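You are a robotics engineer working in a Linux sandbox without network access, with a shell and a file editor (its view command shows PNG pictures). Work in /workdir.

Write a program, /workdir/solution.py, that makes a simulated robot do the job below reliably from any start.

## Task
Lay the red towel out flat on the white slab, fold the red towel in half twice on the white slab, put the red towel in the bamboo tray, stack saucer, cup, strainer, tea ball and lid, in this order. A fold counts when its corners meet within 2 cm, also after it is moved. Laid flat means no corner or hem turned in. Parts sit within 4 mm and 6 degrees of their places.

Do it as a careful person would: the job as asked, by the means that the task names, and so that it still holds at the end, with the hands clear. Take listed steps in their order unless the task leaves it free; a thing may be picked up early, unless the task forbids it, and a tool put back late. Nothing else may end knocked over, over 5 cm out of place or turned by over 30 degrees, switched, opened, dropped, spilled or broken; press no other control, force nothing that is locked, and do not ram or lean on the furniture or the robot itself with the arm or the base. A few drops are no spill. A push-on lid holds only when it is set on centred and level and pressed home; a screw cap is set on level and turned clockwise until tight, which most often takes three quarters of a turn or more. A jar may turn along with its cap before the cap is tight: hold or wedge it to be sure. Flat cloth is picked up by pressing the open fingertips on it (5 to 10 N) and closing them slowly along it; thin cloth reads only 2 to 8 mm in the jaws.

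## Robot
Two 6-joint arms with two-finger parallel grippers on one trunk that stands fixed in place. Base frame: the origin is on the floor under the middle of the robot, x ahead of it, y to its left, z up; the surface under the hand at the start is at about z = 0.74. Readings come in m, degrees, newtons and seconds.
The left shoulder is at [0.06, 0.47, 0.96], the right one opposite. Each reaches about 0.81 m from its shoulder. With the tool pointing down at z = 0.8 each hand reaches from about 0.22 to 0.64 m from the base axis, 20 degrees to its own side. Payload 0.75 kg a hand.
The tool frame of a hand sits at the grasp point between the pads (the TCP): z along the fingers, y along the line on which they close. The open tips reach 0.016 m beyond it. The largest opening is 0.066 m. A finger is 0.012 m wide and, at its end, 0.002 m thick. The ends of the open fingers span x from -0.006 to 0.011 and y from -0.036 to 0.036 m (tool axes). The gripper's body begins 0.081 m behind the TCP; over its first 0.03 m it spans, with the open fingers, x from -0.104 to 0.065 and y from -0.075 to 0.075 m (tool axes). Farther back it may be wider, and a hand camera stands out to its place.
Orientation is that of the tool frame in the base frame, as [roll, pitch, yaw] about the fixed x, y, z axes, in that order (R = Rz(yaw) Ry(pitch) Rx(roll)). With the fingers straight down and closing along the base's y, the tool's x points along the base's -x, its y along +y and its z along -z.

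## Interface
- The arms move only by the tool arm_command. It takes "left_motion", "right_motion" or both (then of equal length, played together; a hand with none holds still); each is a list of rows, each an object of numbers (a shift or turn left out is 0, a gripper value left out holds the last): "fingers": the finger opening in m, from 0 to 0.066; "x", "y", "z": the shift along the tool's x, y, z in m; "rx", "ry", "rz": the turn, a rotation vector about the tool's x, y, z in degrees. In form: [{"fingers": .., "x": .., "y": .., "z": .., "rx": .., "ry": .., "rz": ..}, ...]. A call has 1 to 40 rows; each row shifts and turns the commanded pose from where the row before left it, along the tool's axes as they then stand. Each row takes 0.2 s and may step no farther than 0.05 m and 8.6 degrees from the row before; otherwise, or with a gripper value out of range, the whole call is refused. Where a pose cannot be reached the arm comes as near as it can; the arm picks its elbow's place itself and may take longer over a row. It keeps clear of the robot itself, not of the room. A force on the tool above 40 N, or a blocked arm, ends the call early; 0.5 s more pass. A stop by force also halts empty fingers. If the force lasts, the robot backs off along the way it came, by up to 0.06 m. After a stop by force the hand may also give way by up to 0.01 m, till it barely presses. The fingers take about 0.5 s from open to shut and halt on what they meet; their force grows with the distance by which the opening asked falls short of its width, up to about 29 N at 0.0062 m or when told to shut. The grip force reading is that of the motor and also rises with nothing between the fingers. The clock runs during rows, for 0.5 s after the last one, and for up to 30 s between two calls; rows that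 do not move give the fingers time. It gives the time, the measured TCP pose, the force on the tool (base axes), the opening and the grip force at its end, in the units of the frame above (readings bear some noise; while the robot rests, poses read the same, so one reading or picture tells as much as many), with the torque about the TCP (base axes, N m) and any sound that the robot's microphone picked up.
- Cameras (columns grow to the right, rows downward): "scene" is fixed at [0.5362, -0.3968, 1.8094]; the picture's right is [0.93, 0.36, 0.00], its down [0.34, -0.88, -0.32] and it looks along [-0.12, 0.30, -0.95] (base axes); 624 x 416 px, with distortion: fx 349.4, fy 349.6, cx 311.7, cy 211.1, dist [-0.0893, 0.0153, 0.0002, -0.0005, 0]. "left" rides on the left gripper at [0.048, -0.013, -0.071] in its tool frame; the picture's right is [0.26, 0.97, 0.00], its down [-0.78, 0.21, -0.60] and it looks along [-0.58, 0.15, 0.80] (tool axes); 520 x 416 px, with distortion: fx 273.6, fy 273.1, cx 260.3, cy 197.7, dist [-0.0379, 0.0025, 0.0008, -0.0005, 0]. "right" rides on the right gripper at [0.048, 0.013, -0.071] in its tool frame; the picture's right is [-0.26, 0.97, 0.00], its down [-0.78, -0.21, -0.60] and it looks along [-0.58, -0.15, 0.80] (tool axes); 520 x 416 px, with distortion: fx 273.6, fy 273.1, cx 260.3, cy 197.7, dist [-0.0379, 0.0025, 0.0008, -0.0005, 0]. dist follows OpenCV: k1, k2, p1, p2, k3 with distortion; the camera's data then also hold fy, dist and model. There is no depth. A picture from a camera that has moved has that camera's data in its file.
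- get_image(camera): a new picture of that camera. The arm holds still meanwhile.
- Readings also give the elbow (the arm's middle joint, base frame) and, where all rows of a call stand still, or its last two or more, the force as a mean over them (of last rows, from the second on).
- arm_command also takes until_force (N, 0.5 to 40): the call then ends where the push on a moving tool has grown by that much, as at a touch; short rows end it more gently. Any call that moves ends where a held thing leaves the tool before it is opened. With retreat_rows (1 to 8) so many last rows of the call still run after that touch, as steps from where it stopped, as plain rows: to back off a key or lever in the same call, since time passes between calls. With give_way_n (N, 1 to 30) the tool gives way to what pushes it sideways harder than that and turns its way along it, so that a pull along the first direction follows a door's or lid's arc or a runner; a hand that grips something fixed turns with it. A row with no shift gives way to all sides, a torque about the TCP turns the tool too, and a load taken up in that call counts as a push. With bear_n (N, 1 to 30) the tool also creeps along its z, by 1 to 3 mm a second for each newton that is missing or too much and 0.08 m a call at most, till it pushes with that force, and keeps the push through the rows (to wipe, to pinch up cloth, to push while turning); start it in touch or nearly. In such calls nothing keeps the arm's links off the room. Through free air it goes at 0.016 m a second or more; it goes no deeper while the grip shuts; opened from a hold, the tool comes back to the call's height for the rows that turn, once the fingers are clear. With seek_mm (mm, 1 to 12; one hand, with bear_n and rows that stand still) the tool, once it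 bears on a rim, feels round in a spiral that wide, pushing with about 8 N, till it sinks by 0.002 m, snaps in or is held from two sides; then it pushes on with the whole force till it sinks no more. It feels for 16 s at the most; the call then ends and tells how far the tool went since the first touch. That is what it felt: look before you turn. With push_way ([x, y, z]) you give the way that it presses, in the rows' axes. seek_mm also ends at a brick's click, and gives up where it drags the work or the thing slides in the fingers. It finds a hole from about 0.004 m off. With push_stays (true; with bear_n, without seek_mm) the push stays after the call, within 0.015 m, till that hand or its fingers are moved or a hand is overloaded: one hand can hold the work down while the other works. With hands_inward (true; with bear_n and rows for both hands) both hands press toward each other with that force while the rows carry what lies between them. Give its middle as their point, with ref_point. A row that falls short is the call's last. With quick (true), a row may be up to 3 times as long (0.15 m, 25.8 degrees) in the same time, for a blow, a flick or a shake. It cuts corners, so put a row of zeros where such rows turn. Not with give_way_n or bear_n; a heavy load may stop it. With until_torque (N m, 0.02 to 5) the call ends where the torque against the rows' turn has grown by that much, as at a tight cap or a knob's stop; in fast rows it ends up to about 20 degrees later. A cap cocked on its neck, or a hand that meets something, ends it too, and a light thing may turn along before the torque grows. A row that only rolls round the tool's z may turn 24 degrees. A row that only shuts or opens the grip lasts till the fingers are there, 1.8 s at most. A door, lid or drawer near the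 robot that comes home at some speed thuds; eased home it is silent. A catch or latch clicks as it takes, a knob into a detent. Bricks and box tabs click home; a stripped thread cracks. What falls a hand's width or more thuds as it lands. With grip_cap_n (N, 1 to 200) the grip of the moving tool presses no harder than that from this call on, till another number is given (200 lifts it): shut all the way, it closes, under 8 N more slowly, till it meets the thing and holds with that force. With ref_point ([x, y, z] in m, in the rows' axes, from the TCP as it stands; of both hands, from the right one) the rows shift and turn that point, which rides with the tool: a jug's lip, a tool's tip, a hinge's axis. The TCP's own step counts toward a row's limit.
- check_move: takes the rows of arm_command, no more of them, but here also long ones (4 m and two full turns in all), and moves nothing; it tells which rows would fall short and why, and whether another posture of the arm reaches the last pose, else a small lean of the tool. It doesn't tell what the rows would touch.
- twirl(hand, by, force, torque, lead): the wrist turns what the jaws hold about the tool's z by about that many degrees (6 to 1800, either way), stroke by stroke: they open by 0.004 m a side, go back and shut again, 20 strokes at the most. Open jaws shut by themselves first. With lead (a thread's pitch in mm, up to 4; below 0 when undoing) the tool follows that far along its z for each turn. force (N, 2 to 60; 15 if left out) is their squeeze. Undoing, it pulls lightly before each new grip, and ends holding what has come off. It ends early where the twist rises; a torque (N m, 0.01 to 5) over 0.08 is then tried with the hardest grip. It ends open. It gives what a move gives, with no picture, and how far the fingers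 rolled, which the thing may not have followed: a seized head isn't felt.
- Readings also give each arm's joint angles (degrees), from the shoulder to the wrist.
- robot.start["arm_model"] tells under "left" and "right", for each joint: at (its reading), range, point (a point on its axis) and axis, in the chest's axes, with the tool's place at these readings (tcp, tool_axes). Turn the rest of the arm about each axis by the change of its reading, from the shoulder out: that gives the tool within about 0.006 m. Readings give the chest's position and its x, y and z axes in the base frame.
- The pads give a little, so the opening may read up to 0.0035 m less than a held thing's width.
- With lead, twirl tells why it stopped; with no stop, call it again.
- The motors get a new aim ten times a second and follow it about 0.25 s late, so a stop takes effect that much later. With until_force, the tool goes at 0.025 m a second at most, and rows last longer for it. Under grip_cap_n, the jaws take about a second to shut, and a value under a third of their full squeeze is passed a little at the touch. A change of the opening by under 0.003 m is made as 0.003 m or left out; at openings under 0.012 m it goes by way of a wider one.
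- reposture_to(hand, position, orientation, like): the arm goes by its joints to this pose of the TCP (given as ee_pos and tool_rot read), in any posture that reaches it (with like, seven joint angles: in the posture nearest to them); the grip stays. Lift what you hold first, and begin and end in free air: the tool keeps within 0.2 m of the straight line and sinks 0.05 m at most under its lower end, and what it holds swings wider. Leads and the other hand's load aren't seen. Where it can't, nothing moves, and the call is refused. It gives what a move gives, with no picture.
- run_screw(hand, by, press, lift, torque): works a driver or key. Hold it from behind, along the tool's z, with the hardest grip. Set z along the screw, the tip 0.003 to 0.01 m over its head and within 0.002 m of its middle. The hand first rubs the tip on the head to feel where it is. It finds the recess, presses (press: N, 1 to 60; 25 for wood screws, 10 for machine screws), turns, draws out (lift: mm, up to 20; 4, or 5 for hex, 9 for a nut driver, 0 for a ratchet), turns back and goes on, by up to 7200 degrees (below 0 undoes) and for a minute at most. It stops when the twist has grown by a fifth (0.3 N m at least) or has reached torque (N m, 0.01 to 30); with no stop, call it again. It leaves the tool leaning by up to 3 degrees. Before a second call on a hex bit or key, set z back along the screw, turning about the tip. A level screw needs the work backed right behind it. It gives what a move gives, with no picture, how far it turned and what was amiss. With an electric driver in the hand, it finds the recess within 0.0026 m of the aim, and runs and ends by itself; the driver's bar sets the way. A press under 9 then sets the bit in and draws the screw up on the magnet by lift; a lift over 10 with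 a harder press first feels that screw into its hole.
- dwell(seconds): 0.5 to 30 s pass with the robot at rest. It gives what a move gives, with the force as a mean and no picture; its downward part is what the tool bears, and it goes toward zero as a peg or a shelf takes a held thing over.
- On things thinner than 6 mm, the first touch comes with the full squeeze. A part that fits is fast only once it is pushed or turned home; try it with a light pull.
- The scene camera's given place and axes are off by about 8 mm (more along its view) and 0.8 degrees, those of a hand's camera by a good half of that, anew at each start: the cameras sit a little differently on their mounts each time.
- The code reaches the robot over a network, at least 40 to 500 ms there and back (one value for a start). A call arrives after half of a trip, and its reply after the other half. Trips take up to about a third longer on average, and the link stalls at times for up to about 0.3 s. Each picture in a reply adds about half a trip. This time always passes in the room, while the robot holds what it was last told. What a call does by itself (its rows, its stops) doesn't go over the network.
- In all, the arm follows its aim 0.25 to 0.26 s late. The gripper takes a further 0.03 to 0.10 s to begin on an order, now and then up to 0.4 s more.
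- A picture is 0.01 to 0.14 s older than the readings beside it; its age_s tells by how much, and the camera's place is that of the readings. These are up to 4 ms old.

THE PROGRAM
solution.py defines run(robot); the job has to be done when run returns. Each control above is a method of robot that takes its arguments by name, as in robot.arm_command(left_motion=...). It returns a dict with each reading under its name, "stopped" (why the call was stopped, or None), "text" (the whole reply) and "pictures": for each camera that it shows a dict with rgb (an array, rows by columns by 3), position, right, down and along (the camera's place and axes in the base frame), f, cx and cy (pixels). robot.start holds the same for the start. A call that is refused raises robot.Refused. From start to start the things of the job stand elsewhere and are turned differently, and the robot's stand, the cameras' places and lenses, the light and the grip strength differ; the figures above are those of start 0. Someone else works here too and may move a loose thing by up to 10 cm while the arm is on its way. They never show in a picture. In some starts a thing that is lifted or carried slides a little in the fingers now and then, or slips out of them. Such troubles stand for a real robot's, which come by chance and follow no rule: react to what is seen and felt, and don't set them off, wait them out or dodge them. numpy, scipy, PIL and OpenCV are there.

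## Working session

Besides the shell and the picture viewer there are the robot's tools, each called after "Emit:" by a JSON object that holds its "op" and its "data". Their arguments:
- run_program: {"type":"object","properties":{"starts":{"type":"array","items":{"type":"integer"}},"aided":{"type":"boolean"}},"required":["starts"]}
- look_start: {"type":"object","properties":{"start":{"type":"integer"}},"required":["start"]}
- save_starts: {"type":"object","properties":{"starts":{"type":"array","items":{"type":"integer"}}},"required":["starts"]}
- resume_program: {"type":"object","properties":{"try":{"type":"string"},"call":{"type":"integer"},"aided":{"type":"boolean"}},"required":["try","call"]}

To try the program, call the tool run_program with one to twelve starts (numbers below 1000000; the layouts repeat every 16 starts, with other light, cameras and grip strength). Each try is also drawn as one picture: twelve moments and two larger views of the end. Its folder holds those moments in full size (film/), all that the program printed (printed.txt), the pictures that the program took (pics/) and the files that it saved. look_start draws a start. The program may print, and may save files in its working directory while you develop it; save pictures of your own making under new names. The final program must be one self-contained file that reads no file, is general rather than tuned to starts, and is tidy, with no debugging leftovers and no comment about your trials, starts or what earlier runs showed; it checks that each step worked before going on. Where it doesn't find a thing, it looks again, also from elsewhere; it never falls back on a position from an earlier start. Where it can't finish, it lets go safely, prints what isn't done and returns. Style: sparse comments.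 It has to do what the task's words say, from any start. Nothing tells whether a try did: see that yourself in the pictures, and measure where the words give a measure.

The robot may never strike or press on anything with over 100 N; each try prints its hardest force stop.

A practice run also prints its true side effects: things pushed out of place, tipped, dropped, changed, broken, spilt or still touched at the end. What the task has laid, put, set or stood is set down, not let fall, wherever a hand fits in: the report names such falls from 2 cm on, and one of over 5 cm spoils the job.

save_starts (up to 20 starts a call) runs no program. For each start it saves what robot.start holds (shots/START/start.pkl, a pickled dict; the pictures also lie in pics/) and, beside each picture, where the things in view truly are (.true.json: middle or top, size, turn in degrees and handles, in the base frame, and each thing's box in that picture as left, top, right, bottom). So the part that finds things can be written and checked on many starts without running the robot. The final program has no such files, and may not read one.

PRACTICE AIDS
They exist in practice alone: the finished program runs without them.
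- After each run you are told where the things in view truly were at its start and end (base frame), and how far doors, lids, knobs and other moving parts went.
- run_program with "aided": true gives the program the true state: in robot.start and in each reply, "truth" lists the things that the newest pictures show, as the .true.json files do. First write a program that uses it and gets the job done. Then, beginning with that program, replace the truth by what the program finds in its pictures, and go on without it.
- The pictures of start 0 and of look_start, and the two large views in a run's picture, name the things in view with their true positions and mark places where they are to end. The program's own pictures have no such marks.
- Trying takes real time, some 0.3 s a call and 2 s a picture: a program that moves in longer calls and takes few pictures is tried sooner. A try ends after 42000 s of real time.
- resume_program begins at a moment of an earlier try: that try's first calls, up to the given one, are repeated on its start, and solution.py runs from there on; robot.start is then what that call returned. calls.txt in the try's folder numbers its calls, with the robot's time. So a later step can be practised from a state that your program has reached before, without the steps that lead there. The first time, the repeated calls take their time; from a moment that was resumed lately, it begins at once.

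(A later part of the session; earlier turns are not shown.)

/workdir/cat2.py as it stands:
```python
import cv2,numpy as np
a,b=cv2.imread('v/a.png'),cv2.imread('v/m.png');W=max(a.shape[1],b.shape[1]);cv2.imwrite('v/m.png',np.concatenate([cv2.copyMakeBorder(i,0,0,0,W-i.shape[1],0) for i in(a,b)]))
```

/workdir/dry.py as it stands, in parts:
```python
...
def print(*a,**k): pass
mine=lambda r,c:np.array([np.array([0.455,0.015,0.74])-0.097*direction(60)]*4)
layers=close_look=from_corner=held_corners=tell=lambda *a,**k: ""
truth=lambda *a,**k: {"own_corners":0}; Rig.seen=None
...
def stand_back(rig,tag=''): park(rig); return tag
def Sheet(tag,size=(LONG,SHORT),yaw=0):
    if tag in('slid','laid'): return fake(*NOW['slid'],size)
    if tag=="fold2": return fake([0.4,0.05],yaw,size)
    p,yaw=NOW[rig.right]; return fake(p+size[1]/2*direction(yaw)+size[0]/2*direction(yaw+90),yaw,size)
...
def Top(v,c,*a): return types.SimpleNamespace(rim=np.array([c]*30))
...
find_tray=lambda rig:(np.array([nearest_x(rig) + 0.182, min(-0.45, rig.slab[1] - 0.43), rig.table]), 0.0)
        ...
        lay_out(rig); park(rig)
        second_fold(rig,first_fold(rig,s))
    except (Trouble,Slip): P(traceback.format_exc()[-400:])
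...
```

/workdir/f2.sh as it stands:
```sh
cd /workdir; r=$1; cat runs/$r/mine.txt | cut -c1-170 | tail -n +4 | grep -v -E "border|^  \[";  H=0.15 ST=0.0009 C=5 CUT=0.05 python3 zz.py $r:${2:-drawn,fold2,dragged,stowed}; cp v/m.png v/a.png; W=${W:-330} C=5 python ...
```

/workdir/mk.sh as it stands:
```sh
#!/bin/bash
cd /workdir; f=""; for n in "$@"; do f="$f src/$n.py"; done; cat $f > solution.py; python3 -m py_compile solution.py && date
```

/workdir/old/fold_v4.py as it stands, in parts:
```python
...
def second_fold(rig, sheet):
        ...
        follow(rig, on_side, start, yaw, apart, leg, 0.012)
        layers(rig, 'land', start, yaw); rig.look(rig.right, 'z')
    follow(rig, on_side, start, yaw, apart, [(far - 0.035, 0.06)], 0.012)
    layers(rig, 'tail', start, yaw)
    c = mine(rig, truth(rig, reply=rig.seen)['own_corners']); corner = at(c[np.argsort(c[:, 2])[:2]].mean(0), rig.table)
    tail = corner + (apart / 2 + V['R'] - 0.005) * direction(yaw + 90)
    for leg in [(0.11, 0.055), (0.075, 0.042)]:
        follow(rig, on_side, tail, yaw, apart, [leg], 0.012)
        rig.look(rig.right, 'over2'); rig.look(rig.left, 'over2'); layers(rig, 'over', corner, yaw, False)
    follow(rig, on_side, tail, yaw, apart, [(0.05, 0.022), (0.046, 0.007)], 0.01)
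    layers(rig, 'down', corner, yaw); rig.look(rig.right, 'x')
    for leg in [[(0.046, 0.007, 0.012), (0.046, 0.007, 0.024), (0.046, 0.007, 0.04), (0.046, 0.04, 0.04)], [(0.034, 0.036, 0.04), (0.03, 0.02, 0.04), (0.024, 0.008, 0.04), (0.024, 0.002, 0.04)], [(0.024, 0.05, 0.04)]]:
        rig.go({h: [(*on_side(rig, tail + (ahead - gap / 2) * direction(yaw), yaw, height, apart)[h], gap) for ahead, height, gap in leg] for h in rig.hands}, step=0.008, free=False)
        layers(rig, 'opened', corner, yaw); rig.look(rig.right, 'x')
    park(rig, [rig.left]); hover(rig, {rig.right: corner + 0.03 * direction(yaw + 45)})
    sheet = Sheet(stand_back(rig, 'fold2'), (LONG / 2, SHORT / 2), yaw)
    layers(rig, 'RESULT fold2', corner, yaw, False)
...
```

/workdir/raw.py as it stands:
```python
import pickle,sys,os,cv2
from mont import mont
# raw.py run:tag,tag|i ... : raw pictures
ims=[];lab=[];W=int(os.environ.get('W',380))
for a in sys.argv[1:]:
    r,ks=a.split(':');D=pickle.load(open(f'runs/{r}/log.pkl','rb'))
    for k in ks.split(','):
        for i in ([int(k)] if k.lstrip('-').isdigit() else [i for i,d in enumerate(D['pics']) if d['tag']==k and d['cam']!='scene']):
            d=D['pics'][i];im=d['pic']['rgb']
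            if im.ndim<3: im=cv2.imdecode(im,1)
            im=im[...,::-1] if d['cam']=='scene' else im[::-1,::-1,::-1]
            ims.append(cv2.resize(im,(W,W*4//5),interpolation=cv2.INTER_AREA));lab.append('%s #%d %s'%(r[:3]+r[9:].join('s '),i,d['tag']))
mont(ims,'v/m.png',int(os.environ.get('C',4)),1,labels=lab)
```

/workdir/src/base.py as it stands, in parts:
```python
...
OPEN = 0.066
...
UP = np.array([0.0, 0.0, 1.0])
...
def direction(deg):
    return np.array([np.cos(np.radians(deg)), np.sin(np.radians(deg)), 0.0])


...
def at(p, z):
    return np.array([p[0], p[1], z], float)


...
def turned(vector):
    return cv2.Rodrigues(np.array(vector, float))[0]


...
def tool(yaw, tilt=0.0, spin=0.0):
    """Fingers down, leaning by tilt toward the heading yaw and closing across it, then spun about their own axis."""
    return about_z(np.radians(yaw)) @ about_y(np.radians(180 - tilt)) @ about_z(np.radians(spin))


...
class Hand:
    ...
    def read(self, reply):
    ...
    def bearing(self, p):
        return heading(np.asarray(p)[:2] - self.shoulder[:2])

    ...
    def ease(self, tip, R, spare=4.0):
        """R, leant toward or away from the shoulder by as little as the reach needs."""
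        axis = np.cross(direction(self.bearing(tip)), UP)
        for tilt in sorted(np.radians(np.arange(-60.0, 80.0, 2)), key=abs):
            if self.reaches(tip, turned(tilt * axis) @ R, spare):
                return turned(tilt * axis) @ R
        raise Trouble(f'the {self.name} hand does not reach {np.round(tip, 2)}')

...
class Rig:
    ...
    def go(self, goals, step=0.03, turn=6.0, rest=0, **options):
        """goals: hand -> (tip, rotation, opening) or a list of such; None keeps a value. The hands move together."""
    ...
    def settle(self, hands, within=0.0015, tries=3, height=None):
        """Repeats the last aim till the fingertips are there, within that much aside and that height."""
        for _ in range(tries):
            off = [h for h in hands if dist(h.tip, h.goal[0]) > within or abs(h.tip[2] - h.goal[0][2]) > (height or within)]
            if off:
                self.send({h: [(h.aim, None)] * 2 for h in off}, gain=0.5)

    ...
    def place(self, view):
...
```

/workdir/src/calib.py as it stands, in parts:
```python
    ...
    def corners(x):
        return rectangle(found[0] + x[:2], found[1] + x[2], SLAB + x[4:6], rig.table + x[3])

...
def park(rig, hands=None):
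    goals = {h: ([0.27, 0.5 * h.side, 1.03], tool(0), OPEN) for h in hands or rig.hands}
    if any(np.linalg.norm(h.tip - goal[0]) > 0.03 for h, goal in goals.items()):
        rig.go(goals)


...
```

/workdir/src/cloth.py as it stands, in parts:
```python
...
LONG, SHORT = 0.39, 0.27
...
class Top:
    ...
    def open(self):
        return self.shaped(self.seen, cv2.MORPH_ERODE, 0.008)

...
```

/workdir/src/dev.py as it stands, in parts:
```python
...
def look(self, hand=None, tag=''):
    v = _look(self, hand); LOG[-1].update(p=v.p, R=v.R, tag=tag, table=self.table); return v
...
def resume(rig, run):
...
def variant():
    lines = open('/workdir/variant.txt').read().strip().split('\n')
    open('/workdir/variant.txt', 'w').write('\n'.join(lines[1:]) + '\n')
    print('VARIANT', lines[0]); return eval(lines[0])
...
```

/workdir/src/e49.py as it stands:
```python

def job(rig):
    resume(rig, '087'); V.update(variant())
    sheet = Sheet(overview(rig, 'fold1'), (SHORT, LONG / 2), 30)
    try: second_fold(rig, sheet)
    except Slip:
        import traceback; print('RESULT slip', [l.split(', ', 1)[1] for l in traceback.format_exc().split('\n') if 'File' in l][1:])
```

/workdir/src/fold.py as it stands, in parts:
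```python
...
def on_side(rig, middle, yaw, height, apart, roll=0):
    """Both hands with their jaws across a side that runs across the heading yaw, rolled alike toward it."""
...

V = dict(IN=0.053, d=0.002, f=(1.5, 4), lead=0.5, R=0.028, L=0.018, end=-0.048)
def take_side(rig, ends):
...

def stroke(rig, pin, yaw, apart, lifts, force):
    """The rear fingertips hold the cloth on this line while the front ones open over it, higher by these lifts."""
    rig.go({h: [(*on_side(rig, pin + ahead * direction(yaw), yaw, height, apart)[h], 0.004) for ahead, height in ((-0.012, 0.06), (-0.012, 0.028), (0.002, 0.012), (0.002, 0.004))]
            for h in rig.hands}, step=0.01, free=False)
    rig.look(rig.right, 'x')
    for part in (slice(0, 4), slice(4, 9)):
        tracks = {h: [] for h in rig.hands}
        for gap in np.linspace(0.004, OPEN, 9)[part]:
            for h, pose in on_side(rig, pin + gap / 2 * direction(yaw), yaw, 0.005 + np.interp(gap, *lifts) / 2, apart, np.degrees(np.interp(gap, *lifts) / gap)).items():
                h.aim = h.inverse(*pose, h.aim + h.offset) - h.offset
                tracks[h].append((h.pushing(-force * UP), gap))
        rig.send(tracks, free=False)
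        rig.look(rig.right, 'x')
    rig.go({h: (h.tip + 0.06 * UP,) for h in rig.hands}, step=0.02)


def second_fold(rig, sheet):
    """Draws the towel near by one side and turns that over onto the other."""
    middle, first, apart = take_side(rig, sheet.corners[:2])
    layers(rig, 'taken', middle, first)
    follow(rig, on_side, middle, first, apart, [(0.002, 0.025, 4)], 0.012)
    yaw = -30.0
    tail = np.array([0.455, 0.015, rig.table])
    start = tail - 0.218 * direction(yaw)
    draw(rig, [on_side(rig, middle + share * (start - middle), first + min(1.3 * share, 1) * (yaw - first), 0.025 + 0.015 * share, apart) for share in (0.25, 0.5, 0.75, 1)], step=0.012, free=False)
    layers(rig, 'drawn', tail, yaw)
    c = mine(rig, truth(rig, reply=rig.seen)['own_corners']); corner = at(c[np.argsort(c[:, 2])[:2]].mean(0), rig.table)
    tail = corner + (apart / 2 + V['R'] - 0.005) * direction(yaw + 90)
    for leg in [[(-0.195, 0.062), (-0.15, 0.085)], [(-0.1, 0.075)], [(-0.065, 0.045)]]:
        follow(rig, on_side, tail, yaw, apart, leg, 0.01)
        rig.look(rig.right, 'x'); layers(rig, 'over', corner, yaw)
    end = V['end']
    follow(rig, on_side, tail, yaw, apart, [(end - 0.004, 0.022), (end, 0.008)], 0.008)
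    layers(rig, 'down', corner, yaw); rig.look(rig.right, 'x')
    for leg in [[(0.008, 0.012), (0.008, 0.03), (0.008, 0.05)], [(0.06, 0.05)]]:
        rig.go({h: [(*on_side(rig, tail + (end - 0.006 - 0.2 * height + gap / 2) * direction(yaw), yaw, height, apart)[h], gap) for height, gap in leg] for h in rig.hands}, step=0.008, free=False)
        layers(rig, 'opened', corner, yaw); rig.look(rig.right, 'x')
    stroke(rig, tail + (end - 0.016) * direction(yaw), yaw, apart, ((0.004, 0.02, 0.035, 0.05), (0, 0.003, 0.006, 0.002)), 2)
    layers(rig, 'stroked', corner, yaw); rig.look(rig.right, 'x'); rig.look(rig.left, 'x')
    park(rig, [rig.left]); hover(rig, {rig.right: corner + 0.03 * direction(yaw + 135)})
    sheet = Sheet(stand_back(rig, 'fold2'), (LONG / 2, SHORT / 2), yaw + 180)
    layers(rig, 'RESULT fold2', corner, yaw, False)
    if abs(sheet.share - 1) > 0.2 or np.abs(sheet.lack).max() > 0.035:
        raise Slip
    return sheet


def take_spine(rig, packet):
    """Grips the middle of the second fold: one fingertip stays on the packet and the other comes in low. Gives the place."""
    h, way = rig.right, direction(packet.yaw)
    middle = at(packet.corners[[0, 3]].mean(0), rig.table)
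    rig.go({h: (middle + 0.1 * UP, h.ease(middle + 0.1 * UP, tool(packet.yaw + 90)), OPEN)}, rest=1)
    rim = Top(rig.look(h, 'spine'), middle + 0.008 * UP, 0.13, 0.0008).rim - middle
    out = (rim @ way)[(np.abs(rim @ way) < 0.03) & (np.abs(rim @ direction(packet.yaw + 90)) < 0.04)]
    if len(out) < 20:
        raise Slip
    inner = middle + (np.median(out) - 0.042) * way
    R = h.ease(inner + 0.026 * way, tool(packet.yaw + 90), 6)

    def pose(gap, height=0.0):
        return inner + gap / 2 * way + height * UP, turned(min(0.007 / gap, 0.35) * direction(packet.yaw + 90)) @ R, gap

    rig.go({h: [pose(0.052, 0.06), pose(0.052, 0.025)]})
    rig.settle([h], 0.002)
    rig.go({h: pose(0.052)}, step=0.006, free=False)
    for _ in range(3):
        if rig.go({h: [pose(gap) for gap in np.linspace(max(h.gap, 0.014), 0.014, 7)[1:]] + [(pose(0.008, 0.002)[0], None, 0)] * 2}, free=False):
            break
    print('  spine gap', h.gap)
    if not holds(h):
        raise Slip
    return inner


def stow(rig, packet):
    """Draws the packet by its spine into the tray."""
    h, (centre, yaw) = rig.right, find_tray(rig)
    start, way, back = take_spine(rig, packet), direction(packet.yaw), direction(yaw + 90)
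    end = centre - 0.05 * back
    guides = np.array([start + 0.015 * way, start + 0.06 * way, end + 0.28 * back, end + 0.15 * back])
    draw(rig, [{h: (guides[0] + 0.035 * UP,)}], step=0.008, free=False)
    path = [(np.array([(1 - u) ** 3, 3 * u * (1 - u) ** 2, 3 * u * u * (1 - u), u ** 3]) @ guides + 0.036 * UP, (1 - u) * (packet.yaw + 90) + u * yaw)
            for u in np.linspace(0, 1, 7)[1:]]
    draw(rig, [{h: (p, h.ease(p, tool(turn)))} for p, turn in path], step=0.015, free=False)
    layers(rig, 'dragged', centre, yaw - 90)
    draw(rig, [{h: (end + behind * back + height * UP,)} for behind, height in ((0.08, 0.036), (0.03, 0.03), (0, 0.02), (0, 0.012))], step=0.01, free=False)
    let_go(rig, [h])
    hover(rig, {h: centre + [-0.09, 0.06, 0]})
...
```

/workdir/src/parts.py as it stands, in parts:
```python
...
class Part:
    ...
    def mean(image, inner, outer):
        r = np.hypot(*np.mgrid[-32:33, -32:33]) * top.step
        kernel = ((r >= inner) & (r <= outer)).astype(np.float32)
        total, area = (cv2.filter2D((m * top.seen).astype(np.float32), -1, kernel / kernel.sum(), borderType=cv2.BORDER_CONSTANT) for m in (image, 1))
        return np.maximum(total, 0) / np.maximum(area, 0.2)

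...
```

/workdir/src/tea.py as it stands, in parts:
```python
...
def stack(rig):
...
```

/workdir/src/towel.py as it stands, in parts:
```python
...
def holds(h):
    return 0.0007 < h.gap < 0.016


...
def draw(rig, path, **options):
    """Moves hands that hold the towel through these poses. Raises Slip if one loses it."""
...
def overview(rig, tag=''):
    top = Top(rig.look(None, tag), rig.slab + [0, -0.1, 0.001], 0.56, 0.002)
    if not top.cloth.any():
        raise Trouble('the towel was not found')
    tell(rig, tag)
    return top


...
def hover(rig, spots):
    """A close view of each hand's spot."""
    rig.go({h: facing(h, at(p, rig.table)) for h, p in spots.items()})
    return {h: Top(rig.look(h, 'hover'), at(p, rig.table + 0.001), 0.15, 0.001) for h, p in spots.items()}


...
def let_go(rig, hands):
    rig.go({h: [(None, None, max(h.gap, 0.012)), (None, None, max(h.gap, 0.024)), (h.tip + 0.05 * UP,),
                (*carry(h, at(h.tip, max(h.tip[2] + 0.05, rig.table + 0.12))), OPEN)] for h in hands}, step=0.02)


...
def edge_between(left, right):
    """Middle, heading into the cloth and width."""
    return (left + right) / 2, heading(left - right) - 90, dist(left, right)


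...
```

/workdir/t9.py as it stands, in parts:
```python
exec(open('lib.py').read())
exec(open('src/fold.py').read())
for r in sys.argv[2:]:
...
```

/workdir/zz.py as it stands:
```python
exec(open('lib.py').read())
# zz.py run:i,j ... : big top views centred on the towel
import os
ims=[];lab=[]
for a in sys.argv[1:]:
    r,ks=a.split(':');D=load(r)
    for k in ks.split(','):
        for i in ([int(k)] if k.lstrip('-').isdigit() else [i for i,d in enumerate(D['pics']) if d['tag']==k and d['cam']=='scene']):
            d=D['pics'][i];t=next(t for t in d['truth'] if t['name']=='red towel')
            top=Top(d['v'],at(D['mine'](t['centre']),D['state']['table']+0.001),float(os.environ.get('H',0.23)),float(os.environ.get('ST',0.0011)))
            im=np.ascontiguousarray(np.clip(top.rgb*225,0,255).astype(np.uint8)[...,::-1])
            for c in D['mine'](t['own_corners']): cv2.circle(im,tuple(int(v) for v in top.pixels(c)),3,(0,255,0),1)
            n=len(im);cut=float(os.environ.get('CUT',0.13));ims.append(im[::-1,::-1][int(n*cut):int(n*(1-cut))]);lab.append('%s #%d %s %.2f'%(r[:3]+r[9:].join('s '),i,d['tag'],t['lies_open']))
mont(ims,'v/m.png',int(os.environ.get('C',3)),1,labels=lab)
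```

View /workdir/v/m.png

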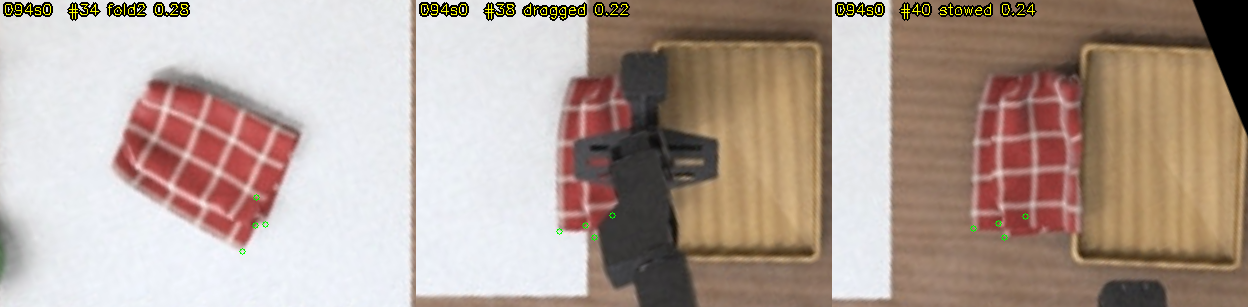

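```bash
cd /workdir && grep "fold2 t" runs/095_start0/mine.txt | head -1; python3 - <<'E'
s=open('src/fold.py').read()
a=s.index('def stroke'); b=s.index('def second_fold')
s=s[:a]+s[b:]
a=s.index("    for leg in [[(0.008, 0.012)"); b=s.index("    park(rig, [rig.left]); hover(rig, {rig.right: corner")
s=s[:a]+'''    pull = V['pull']
    for leg in [[(0, 0.008, 0.012, 0), (0, 0.009, 0.03, 4), (0, 0.012, 0.05, 9)], [(0, 0.005, 0.05, 9)], [(pull, 0.005, 0.05, 9)], [(pull, 0.03, 0.05, 0), (0.022, 0.03, 0.024, 0)], [(0.022, 0.002, 0.024, 0), (0.022, 0.05, 0.024, 0)]]:
        rig.go({h: [(*on_side(rig, tail + (end - 0.006 + (ahead if h is rig.right or ahead > 0.02 else ahead / 3) + gap / 2) * direction(yaw), yaw, height, apart, roll)[h], gap) for ahead, height, gap, roll in leg] for h in rig.hands}, step=0.007, free=False)
        layers(rig, 'opened', corner, yaw); rig.look(rig.right, 'x')
'''+s[b:]
s=s.replace("end=-0.048)","end=-0.052, pull=0.016)")
s=s.replace('''    for leg in [[(-0.195, 0.062), (-0.15, 0.085)], [(-0.1, 0.075)], [(-0.065, 0.045)]]:''','''    for leg in [[(-0.195, 0.062), (-0.15, 0.085), (-0.1, 0.075)], [(-0.068, 0.045)]]:''')
s=s.replace("rig.look(rig.right, 'x'); layers(rig, 'over', corner, yaw)","rig.look(rig.right, 'over2'); rig.look(rig.left, 'over2')")
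a=s.index('def take_spine')
s=s[:a]+'''def take_spine(rig, packet):
    """Grips the middle of the second fold: one fingertip stays on the packet and the other comes in low. Gives the place."""
    h, way = rig.right, direction(packet.yaw)
    middle = at(packet.corners[[0, 3]].mean(0), rig.table)
    rig.go({h: (middle + 0.1 * UP, h.ease(middle + 0.1 * UP, tool(packet.yaw - 90)), OPEN)}, rest=1)
    rim = Top(rig.look(h, 'spine'), middle + 0.008 * UP, 0.13, 0.0008).rim - middle
    out = (rim @ way)[(np.abs(rim @ way) < 0.03) & (np.abs(rim @ direction(packet.yaw + 90)) < 0.04)]
    if len(out) < 20:
        raise Slip
    inner = middle + (np.median(out) - 0.042) * way
    R = h.ease(inner + 0.026 * way, tool(packet.yaw - 90), 6)

    def pose(gap, height=0.0):
        return inner + gap / 2 * way + height * UP, turned(min(0.006 / gap, 0.35) * direction(packet.yaw + 90)) @ R, gap

    rig.go({h: [pose(0.052, 0.06), pose(0.052, 0.03)]})
    rig.settle([h], 0.002)
    rig.go({h: pose(0.052)}, step=0.006, free=False)
    rig.look(h, 'x'); stack(rig, 'spine down', packet.yaw + 180)
    for _ in range(3):
        if rig.go({h: [pose(gap) for gap in np.linspace(max(h.gap, 0.014), 0.014, 7)[1:]] + [(pose(0.008, 0.002)[0], None, 0)] * 2}, free=False):
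            break
    rig.look(h, 'x'); stack(rig, 'spine shut', packet.yaw + 180)
    if not holds(h):
        raise Slip
    return inner


def stow(rig, packet):
    """Draws the packet by its spine into the tray."""
    h, (centre, yaw) = rig.right, find_tray(rig)
    start, way, back = take_spine(rig, packet), direction(packet.yaw), direction(yaw + 90)
    end = centre - 0.05 * back
    guides = np.array([start + 0.015 * way, start + 0.11 * direction(packet.yaw + 25), end + 0.4 * back - [0.12, 0, 0], end + 0.22 * back])
    draw(rig, [{h: (guides[0] + 0.03 * UP,)}], step=0.008, free=False)
    rig.look(h, 'x'); stack(rig, 'lifted', packet.yaw + 180)
    path = [(np.array([(1 - u) ** 3, 3 * u * (1 - u) ** 2, 3 * u * u * (1 - u), u ** 3]) @ guides + 0.03 * UP, np.interp(u, (0, 0.7), (packet.yaw - 90, yaw + 180)))
            for u in np.linspace(0, 1, 10)[1:]]
    for k in (0, 3, 6):
        draw(rig, [{h: (p, h.ease(p, tool(turn)))} for p, turn in path[k:k + 3]], step=0.015, free=False)
        stack(rig, 'dragged', path[k + 2][1] - 90)
    for behind, height in ((0.17, 0.055), (0.11, 0.055), (0.06, 0.04), (0.02, 0.028), (0, 0.014)):
        p = end + behind * back + height * UP
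        draw(rig, [{h: (p, tool(min(yaw + 180, h.bearing(p) + 169)))}], step=0.01, free=False)
        stack(rig, 'rim', yaw + 90); rig.look(h, 'x')
    let_go(rig, [h])
    hover(rig, {h: centre + [0.09, 0.06, 0]})
    Sheet(stand_back(rig, 'stowed'), (LONG / 2, SHORT / 2), yaw - 90)
    stack(rig, 'RESULT stowed', yaw + 90, False)
'''
s=s.replace("stack(rig,","pile(rig,")
open('src/fold.py','w').write(s)
s=open('src/dev.py').read()
s+='''def pile(rig, tag, yaw, fresh=True):
    if not rig.robot.start.get('truth') and not rig.seen.get('truth'): return
    if fresh: rig.look(None, tag)
    t = truth(rig, reply=rig.seen)
    if t:
        c = mine(rig, t['own_corners']); layers(rig, tag, c.mean(0), yaw, False); print('      at', (c.mean(0)[:2] * 1000).round(), 'top', t['top_z'], 'gap', rig.right.gap)
'''
open('src/dev.py','w').write(s)
E
sed -i 's/try: second_fold(rig, sheet)/try: stow(rig, second_fold(rig, sheet))/' src/e49.py; sed -i 's/^layers=close_look/pile=layers=close_look/; s/        second_fold(rig,first_fold(rig,s))/        stow(rig,second_fold(rig,first_fold(rig,s)))/' dry.py; python3 dry.py 2>&1 | grep -v -E "lay_out|first_fold" | head -24; echo "dict()" > variant.txt; ./mk.sh base cam calib cloth dev towel flat tray fold e49
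```

```text
  [fold2 t=316] [[404, -100, 9], [384, -90, 10], [408, -93, 1], [402, -90, 6]] open 0.27 top 0.762
== 0.448 -0.02 0.24
  second_fold:1346                           apart 28 joint 8.1 stand 11 low 83 tilt 23
== 0.448 0.03 0.145
  second_fold:1346                           apart 28 joint 8.1 stand 11 low 83 tilt 23
== 0.448 0.08 0.2
  second_fold:1346                           apart 28 joint 8.1 stand 11 low 83 tilt 23
== 0.498 -0.07 0.23
  second_fold:1346                           apart 28 joint 7.7 stand 11 low 82 tilt 23
== 0.498 0.03 0.24
  second_fold:1346                           apart 28 joint 7.7 stand 11 low 82 tilt 23
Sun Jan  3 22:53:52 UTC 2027
```

Emit:
{"op": "resume_program", "data": {"try": "095_start0", "call": 155, "aided": true}}

```text
start 0: the program ran to its end; ended at 359 s after 88 calls; force stops 0; side effects: towel tray was pushed out of place; picture: runs/096_start0/film.png
truly, at the start (base frame, m): red towel middle [0.526, 0.111, 0.76], its own corners [[0.582, 0.207, 0.742], [0.473, 0.121, 0.741], [0.503, -0.007, 0.741], [0.597, 0.148, 0.744]], 25% lying open; white slab top [0.448, -0.02, 0.74], turned -90.0 degrees; towel tray top [0.464, -0.36, 0.746], turned -104.0 degrees; green saucer middle [0.318, 0.258, 0.757], turned -25.0 degrees; green tea cup middle [0.421, 0.372, 0.783], turned -90.0 degrees; tea strainer middle [0.634, 0.316, 0.761], turned 72.0 degrees; pressed tea ball middle [0.535, 0.277, 0.762], turned -91.0 degrees; green cup lid middle [0.309, 0.372, 0.766], turned 86.0 degrees; tea board middle [0.423, 0.325, 0.747], turned -90.0 degrees
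truly, at the end (base frame, m): red towel middle [0.439, -0.444, 0.751], its own corners [[0.543, -0.397, 0.757], [0.537, -0.43, 0.756], [0.542, -0.38, 0.747], [0.541, -0.396, 0.755]], 27% lying open; white slab top [0.448, -0.02, 0.74], turned -90.0 degrees; towel tray top [0.425, -0.448, 0.746], turned -90.0 degrees; green saucer middle [0.318, 0.258, 0.757], turned -25.0 degrees; green tea cup middle [0.421, 0.372, 0.783], turned -90.0 degrees; tea strainer middle [0.634, 0.316, 0.761], turned 72.0 degrees; pressed tea ball middle [0.535, 0.277, 0.762], turned -91.0 degrees; green cup lid middle [0.309, 0.372, 0.766], turned 86.0 degrees; bamboo tray middle [0.425, -0.448, 0.751], turned -90.0 degrees; tea board middle [0.423, 0.325, 0.747], turned -90.0 degrees
RESULT fold2 t=310 pairs 29 14 cross 5 42 all 42 [[22, 8, 14], [-5, -1, 10], [35, 11, 1], [23, 9, 9]]
RESULT stowed t=359 pairs 34 18 cross 3 51 all 51 [[4, -2, 17], [-29, 4, 16], [21, -1, 7], [5, 0, 15]]
```

```bash
cd /workdir && W=300 bash f2.sh 096_start0 fold2,dragged,stowed
```

```text
    corner left [458. 124.] yaw -60 legs 56
    corner right [291.  25.] yaw -58 legs 53
   pleat left 0.0139 [ 1.3  0.7 -2.7] [ 9.2 -5.1  2. ]
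   pleat right 0.013 [-7.  -0.1 -1.3] [-5.5 -5.8 10.6]
taken t=272 pairs 5 12 cross 228 235 all 237 [[-8, -99, 5], [-6, -95, 2], [228, -105, 1], [219, -103, 9]] hands [0, 75, 3] [0, -69, 2] 0.0112 0.0078
drawn t=278 pairs 21 15 cross 227 238 all 241 [[-225, -98, 63], [-226, -97, 42], [6, -129, 1], [-7, -129, 9]] hands [-216, 72, 44] [-218, -72, 39] 0.0115 0.0037
down t=288 pairs 20 14 cross 71 81 all 85 [[-62, 0, 34], [-63, 0, 14], [17, 4, 1], [4, 4, 8]] hands [-52, 170, 10] [-56, 26, 9] 0.0115 0.004
opened t=291 pairs 28 14 cross 57 51 all 70 [[-31, 9, 45], [-23, -4, 21], [24, 6, 1], [12, 4, 9]] hands [-35, 171, 10] [-35, 26, 10] 0.0503 0.0499
opened t=292 pairs 30 15 cross 58 52 all 72 [[-34, 14, 44], [-24, -2, 21], [23, 7, 1], [12, 5, 10]] hands [-33, 170, 9] [-36, 28, 9] 0.0503 0.0499
opened t=294 pairs 30 15 cross 56 51 all 70 [[-20, 18, 45], [-12, 2, 21], [34, 13, 1], [22, 11, 10]] hands [-29, 170, 9] [-25, 31, 9] 0.0503 0.0501
opened t=296 pairs 23 16 cross 44 45 all 59 [[-17, 14, 29], [-5, 0, 14], [36, 13, 1], [24, 10, 10]] hands [-26, 172, 32] [-27, 27, 28] 0.0243 0.024
opened t=300 pairs 29 14 cross 5 42 all 42 [[22, 8, 14], [-5, -1, 10], [35, 11, 1], [23, 9, 9]] hands [-26, 173, 47] [-28, 26, 46] 0.0243 0.024
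   sheet 1.169 yaw 159 [108. 113. 114. 123.] [-11.   4.  -3.   3.] [ 6.  6.  5. 11.]
RESULT fold2 t=310 pairs 29 14 cross 5 42 all 42 [[22, 8, 14], [-5, -1, 10], [35, 11, 1], [23, 9, 9]]
   tray [ 0.4309 -0.4478  0.7581] 0.0 0.95
   tray [ 0.4329 -0.4518  0.7581] 0.0 0.86
spine down t=320 pairs 29 14 cross 5 42 all 42 [[4, 1, 14], [-25, -4, 10], [16, 2, 1], [5, 1, 9]]
      at [ 410. -100.] top 0.767 gap 0.0514
spine shut t=323 pairs 36 13 cross 1 49 all 49 [[6, 0, 9], [-30, -2, 8], [18, 2, 1], [7, 0, 8]]
      at [ 421. -102.] top 0.771 gap 0.0029
lifted t=325 pairs 36 15 cross 2 50 all 50 [[5, 0, 11], [-30, -2, 8], [19, 2, 1], [6, 1, 9]]
      at [ 412. -102.] top 0.783 gap 0.0029
dragged t=328 pairs 34 14 cross 2 48 all 48 [[5, -1, 11], [-29, 5, 8], [18, -3, 1], [6, -1, 9]]
      at [424. -80.] top 0.789 gap 0.0029
dragged t=331 pairs 35 15 cross 2 48 all 48 [[5, -1, 11], [-29, 2, 7], [18, -1, 1], [6, 0, 9]]
      at [450. -42.] top 0.791 gap 0.0029
dragged t=335 pairs 35 15 cross 2 49 all 49 [[5, 0, 11], [-30, -3, 8], [18, 3, 1], [6, 1, 9]]
      at [ 521. -174.] top 0.79 gap 0.0029
rim t=337 pairs 34 14 cross 2 47 all 47 [[5, 0, 11], [-29, -1, 7], [18, 1, 1], [6, 1, 9]]
      at [ 529. -241.] top 0.814 gap 0.0029
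rim t=339 pairs 34 13 cross 2 47 all 47 [[5, -1, 8], [-28, 0, 16], [17, 1, 1], [5, 0, 6]]
      at [ 528. -290.] top 0.813 gap 0.0029
rim t=342 pairs 33 19 cross 3 46 all 46 [[4, -2, 32], [-27, 3, 22], [18, 0, 16], [6, 0, 31]]
      at [ 541. -354.] top 0.797 gap 0.0029
rim t=344 pairs 34 17 cross 5 52 all 52 [[3, -2, 18], [-30, 4, 17], [21, -1, 7], [5, 0, 14]]
      at [ 544. -385.] top 0.785 gap 0.0029
rim t=345 pairs 34 18 cross 3 52 all 52 [[3, -2, 17], [-30, 4, 16], [21, -1, 7], [5, 0, 15]]
      at [ 546. -401.] top 0.776 gap 0.0029
   sheet 1.100 yaw -101 [105. 101. 109. 129.] [-19.   5.   3.  16.] [10.  4.  7.  9.]
RESULT stowed t=359 pairs 34 18 cross 3 51 all 51 [[4, -2, 17], [-29, 4, 16], [21, -1, 7], [5, 0, 15]]
      at [ 546. -401.] top 0.777 gap 0.066
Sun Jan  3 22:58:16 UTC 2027
```

View /workdir/v/m.png

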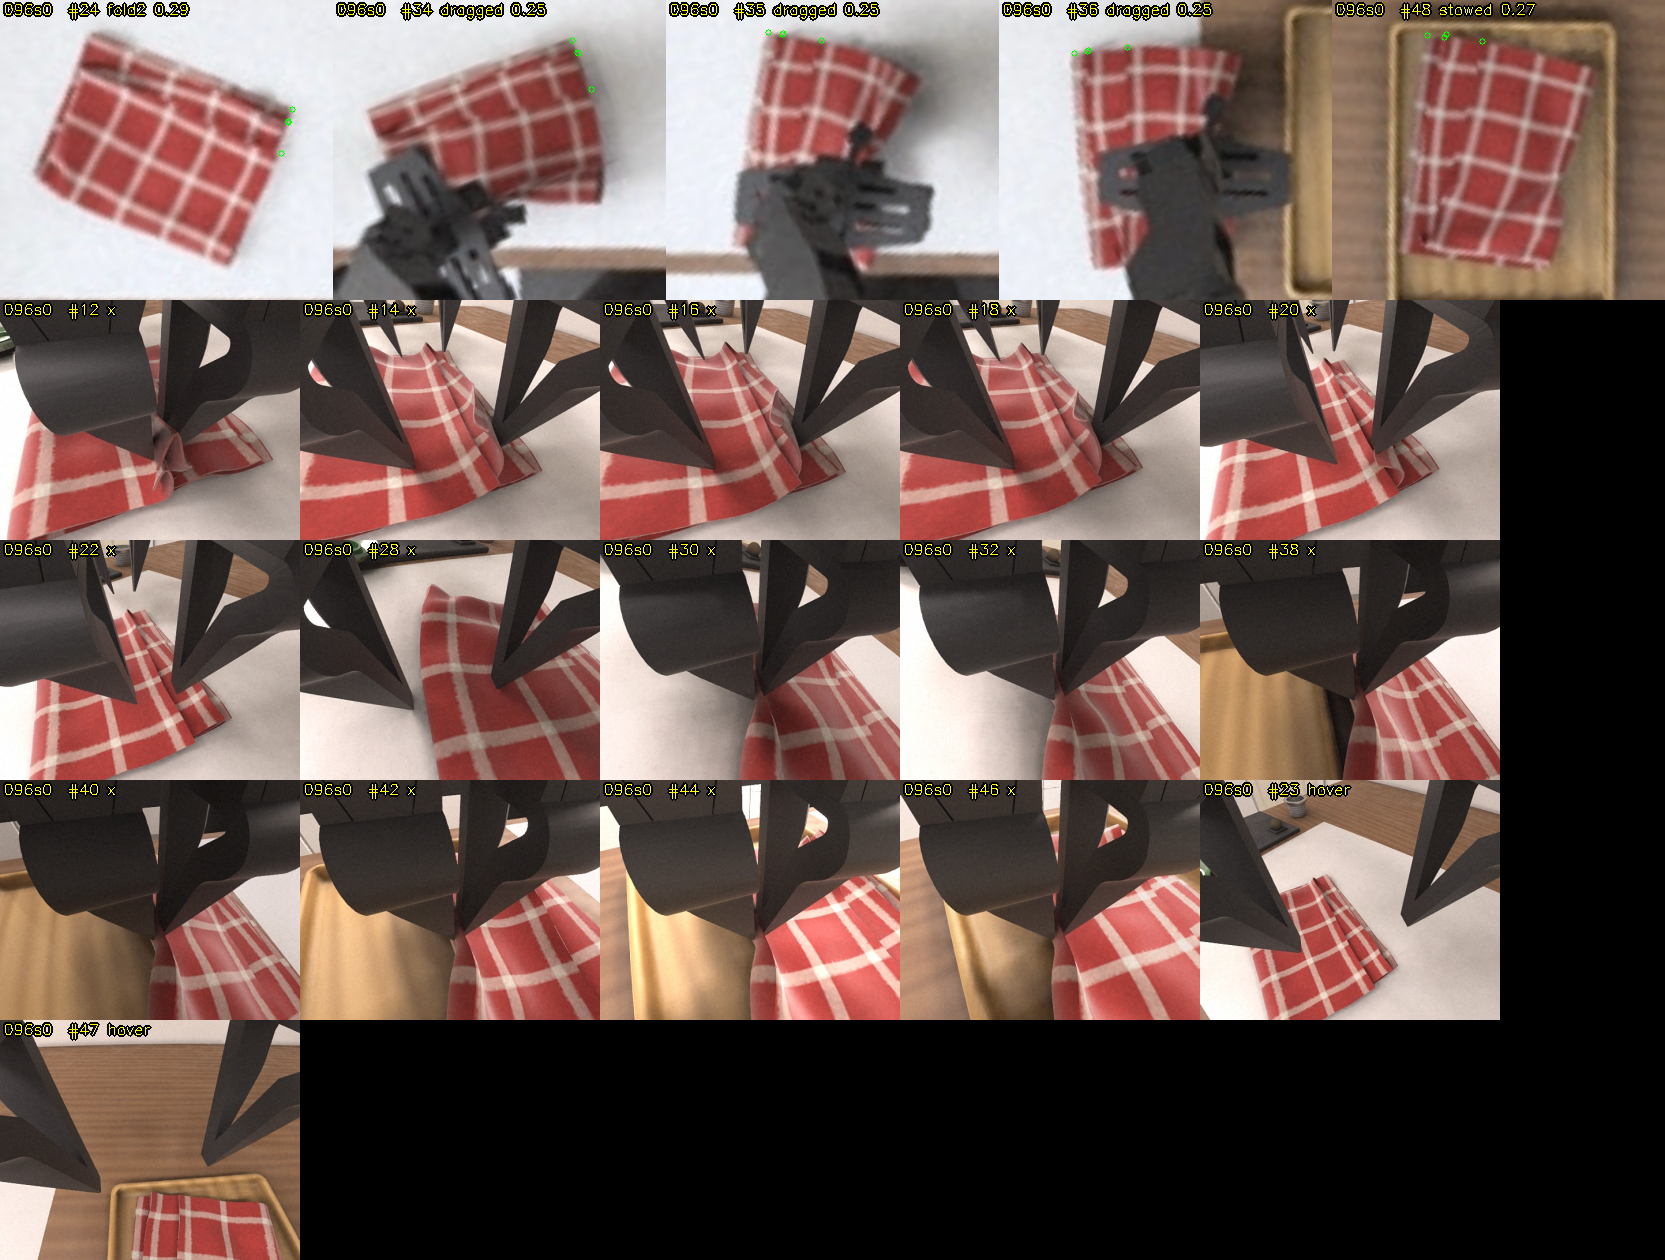

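```bash
cd /workdir; cat callat.py; awk '$0 ~ /3(09|10|11)\./' runs/096_start0/calls.txt | head; cat > src/e50.py <<'E'

def job(rig):
    resume(rig, '087'); V.update(variant())
    L, R = rig.hands
    packet = Sheet(overview(rig, 'fold2'), (LONG / 2, SHORT / 2), 150)
    middle, yaw, _ = edge_between(*packet.corners[[3, 0]])
    way, side = direction(yaw), direction(yaw + 90)
    pile(rig, 'begin', yaw, False)
    spine = at(middle - V['t'] * side, rig.table)
    def poses(a, b, height, up=0, along=0):
        pl, pr = spine + a * way + (height + up) * UP + along * side, spine + b * way + height * UP
        return {L: (pl, L.ease(pl, tool(yaw, 22)), 0.056), R: (pr, R.ease(pr, tool(yaw, -16)), 0.056)}
    def move(legs, **o): rig.go({h: [poses(*leg)[h] for leg in legs] for h in rig.hands}, **o)
    move([(-0.022, 0.18, 0.08), (-0.022, 0.18, 0.02)]); rig.settle(rig.hands, 0.002)
    move([(-0.022, 0.18, -0.001, 0.003)], step=0.007, free=False); rig.look(R, 'x'); rig.look(L, 'x')
    for b in (0.155, 0.147, 0.141, 0.136):
        move([(-0.005, b, -0.001, 0.003)], step=0.005, free=False); pile(rig, 'pushed %.3f' % b, yaw)
        move([(-0.005, b, -0.001, 0.011), (-0.012, b, -0.001, 0.011), (-0.012, b, -0.001, 0.003)], step=0.005, free=False); pile(rig, 'rubbed', yaw); rig.look(R, 'x'); rig.look(L, 'x')
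        print('   hands', [(((h.tip - spine) @ np.array([way, side, UP]).T) * 1000).round() for h in rig.hands])
    move([(-0.02, 0.16, 0.002), (-0.02, 0.16, 0.08)], step=0.01, free=False)
    Sheet(stand_back(rig, 'stowed'), (LONG / 2, SHORT / 2), 150); pile(rig, 'RESULT', yaw, False)
E
echo "dict(t=0.048)" > variant.txt; ./mk.sh base cam calib cloth dev towel flat tray fold e50
```

```text
import pickle,sys
# callat.py run:picture ... : the call number before that picture
for a in sys.argv[1:]:
    r,k=a.split(':');D=pickle.load(open(f'runs/{r}/log.pkl','rb'))
    d=D['pics'][int(k)] if k.lstrip('-').isdigit() else next(d for d in D['pics'] if d['tag']==k)
    L=[l.split() for l in open(f'runs/{r}/calls.txt') if l[0].isdigit()]
    print(a,min((l for l in L if l[3]!='get_image'),key=lambda l:abs(float(l[1])-d['clock'])))
201 309.7 s arm_command
202 309.9 s get_image
203 310.1 s get_image
204 311.9 s arm_command
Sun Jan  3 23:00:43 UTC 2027
```

Emit:
{"op": "resume_program", "data": {"try": "096_start0", "call": 201, "aided": true}}

```text
start 0: the program ran to its end; ended at 343 s after 36 calls; force stops 0; side effects: towel tray was pushed out of place; picture: runs/097_start0/film.png
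truly, at the start (base frame, m): red towel middle [0.526, 0.111, 0.76], its own corners [[0.582, 0.207, 0.742], [0.473, 0.121, 0.741], [0.503, -0.007, 0.741], [0.597, 0.148, 0.744]], 25% lying open; white slab top [0.448, -0.02, 0.74], turned -90.0 degrees; towel tray top [0.464, -0.36, 0.746], turned -104.0 degrees; green saucer middle [0.318, 0.258, 0.757], turned -25.0 degrees; green tea cup middle [0.421, 0.372, 0.783], turned -90.0 degrees; tea strainer middle [0.634, 0.316, 0.761], turned 72.0 degrees; pressed tea ball middle [0.535, 0.277, 0.762], turned -91.0 degrees; green cup lid middle [0.309, 0.372, 0.766], turned 86.0 degrees; tea board middle [0.423, 0.325, 0.747], turned -90.0 degrees
truly, at the end (base frame, m): red towel middle [0.382, 0.012, 0.744], its own corners [[0.407, -0.099, 0.751], [0.378, -0.092, 0.75], [0.417, -0.102, 0.741], [0.407, -0.098, 0.748]], 28% lying open; white slab top [0.448, -0.02, 0.74], turned -90.0 degrees; towel tray top [0.425, -0.448, 0.746], turned -90.0 degrees; green saucer middle [0.318, 0.258, 0.757], turned -25.0 degrees; green tea cup middle [0.421, 0.372, 0.783], turned -90.0 degrees; tea strainer middle [0.634, 0.316, 0.761], turned 72.0 degrees; pressed tea ball middle [0.535, 0.277, 0.762], turned -91.0 degrees; green cup lid middle [0.309, 0.372, 0.766], turned 86.0 degrees; bamboo tray middle [0.425, -0.448, 0.751], turned -90.0 degrees; tea board middle [0.423, 0.325, 0.747], turned -90.0 degrees
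RESULT t=343 pairs 30 13 cross 3 41 all 41 [[5, 1, 11], [-24, -5, 10], [15, 2, 1], [4, 2, 8]]
```

```bash
cd /workdir && W=330 bash f2.sh 097_start0 fold2,stowed | grep -v "      at"
```

```text
begin t=310 pairs 29 14 cross 5 42 all 42 [[4, 1, 14], [-24, -5, 10], [16, 2, 1], [5, 2, 9]]
pushed 0.155 t=322 pairs 29 14 cross 4 42 all 42 [[4, 1, 13], [-24, -5, 10], [16, 2, 1], [5, 2, 9]]
rubbed t=324 pairs 29 14 cross 5 42 all 42 [[4, 1, 14], [-24, -5, 10], [16, 2, 1], [5, 2, 9]]
   hands [array([-9., -4.,  7.]), array([156.,   4.,   7.])]
pushed 0.147 t=325 pairs 29 12 cross 3 39 all 39 [[5, 1, 12], [-24, -4, 10], [14, 3, 1], [5, 1, 9]]
rubbed t=327 pairs 29 12 cross 3 39 all 39 [[5, 1, 12], [-24, -4, 10], [14, 3, 1], [5, 1, 9]]
   hands [array([-9., -4.,  5.]), array([147.,   3.,   2.])]
pushed 0.141 t=329 pairs 30 11 cross 2 40 all 40 [[6, 1, 10], [-23, -5, 16], [13, 2, 1], [5, 2, 8]]
rubbed t=331 pairs 29 12 cross 2 40 all 40 [[5, 1, 10], [-23, -4, 15], [14, 2, 1], [4, 1, 8]]
   hands [array([-11.,  -6.,   5.]), array([142.,   2.,   2.])]
pushed 0.136 t=333 pairs 28 13 cross 2 40 all 40 [[5, 1, 11], [-22, -5, 19], [14, 3, 1], [3, 1, 9]]
rubbed t=335 pairs 28 13 cross 3 40 all 40 [[5, 0, 11], [-22, -4, 18], [14, 2, 1], [3, 2, 9]]
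   hands [array([-10.,  -4.,   6.]), array([137.,   3.,   2.])]
   sheet 1.166 yaw 158 [107. 105. 110. 126.] [-14.   8.  -3.   2.] [ 9.  3.  5. 11.]
RESULT t=343 pairs 30 13 cross 3 41 all 41 [[5, 1, 11], [-24, -5, 10], [15, 2, 1], [4, 2, 8]]
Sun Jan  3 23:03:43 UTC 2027
```

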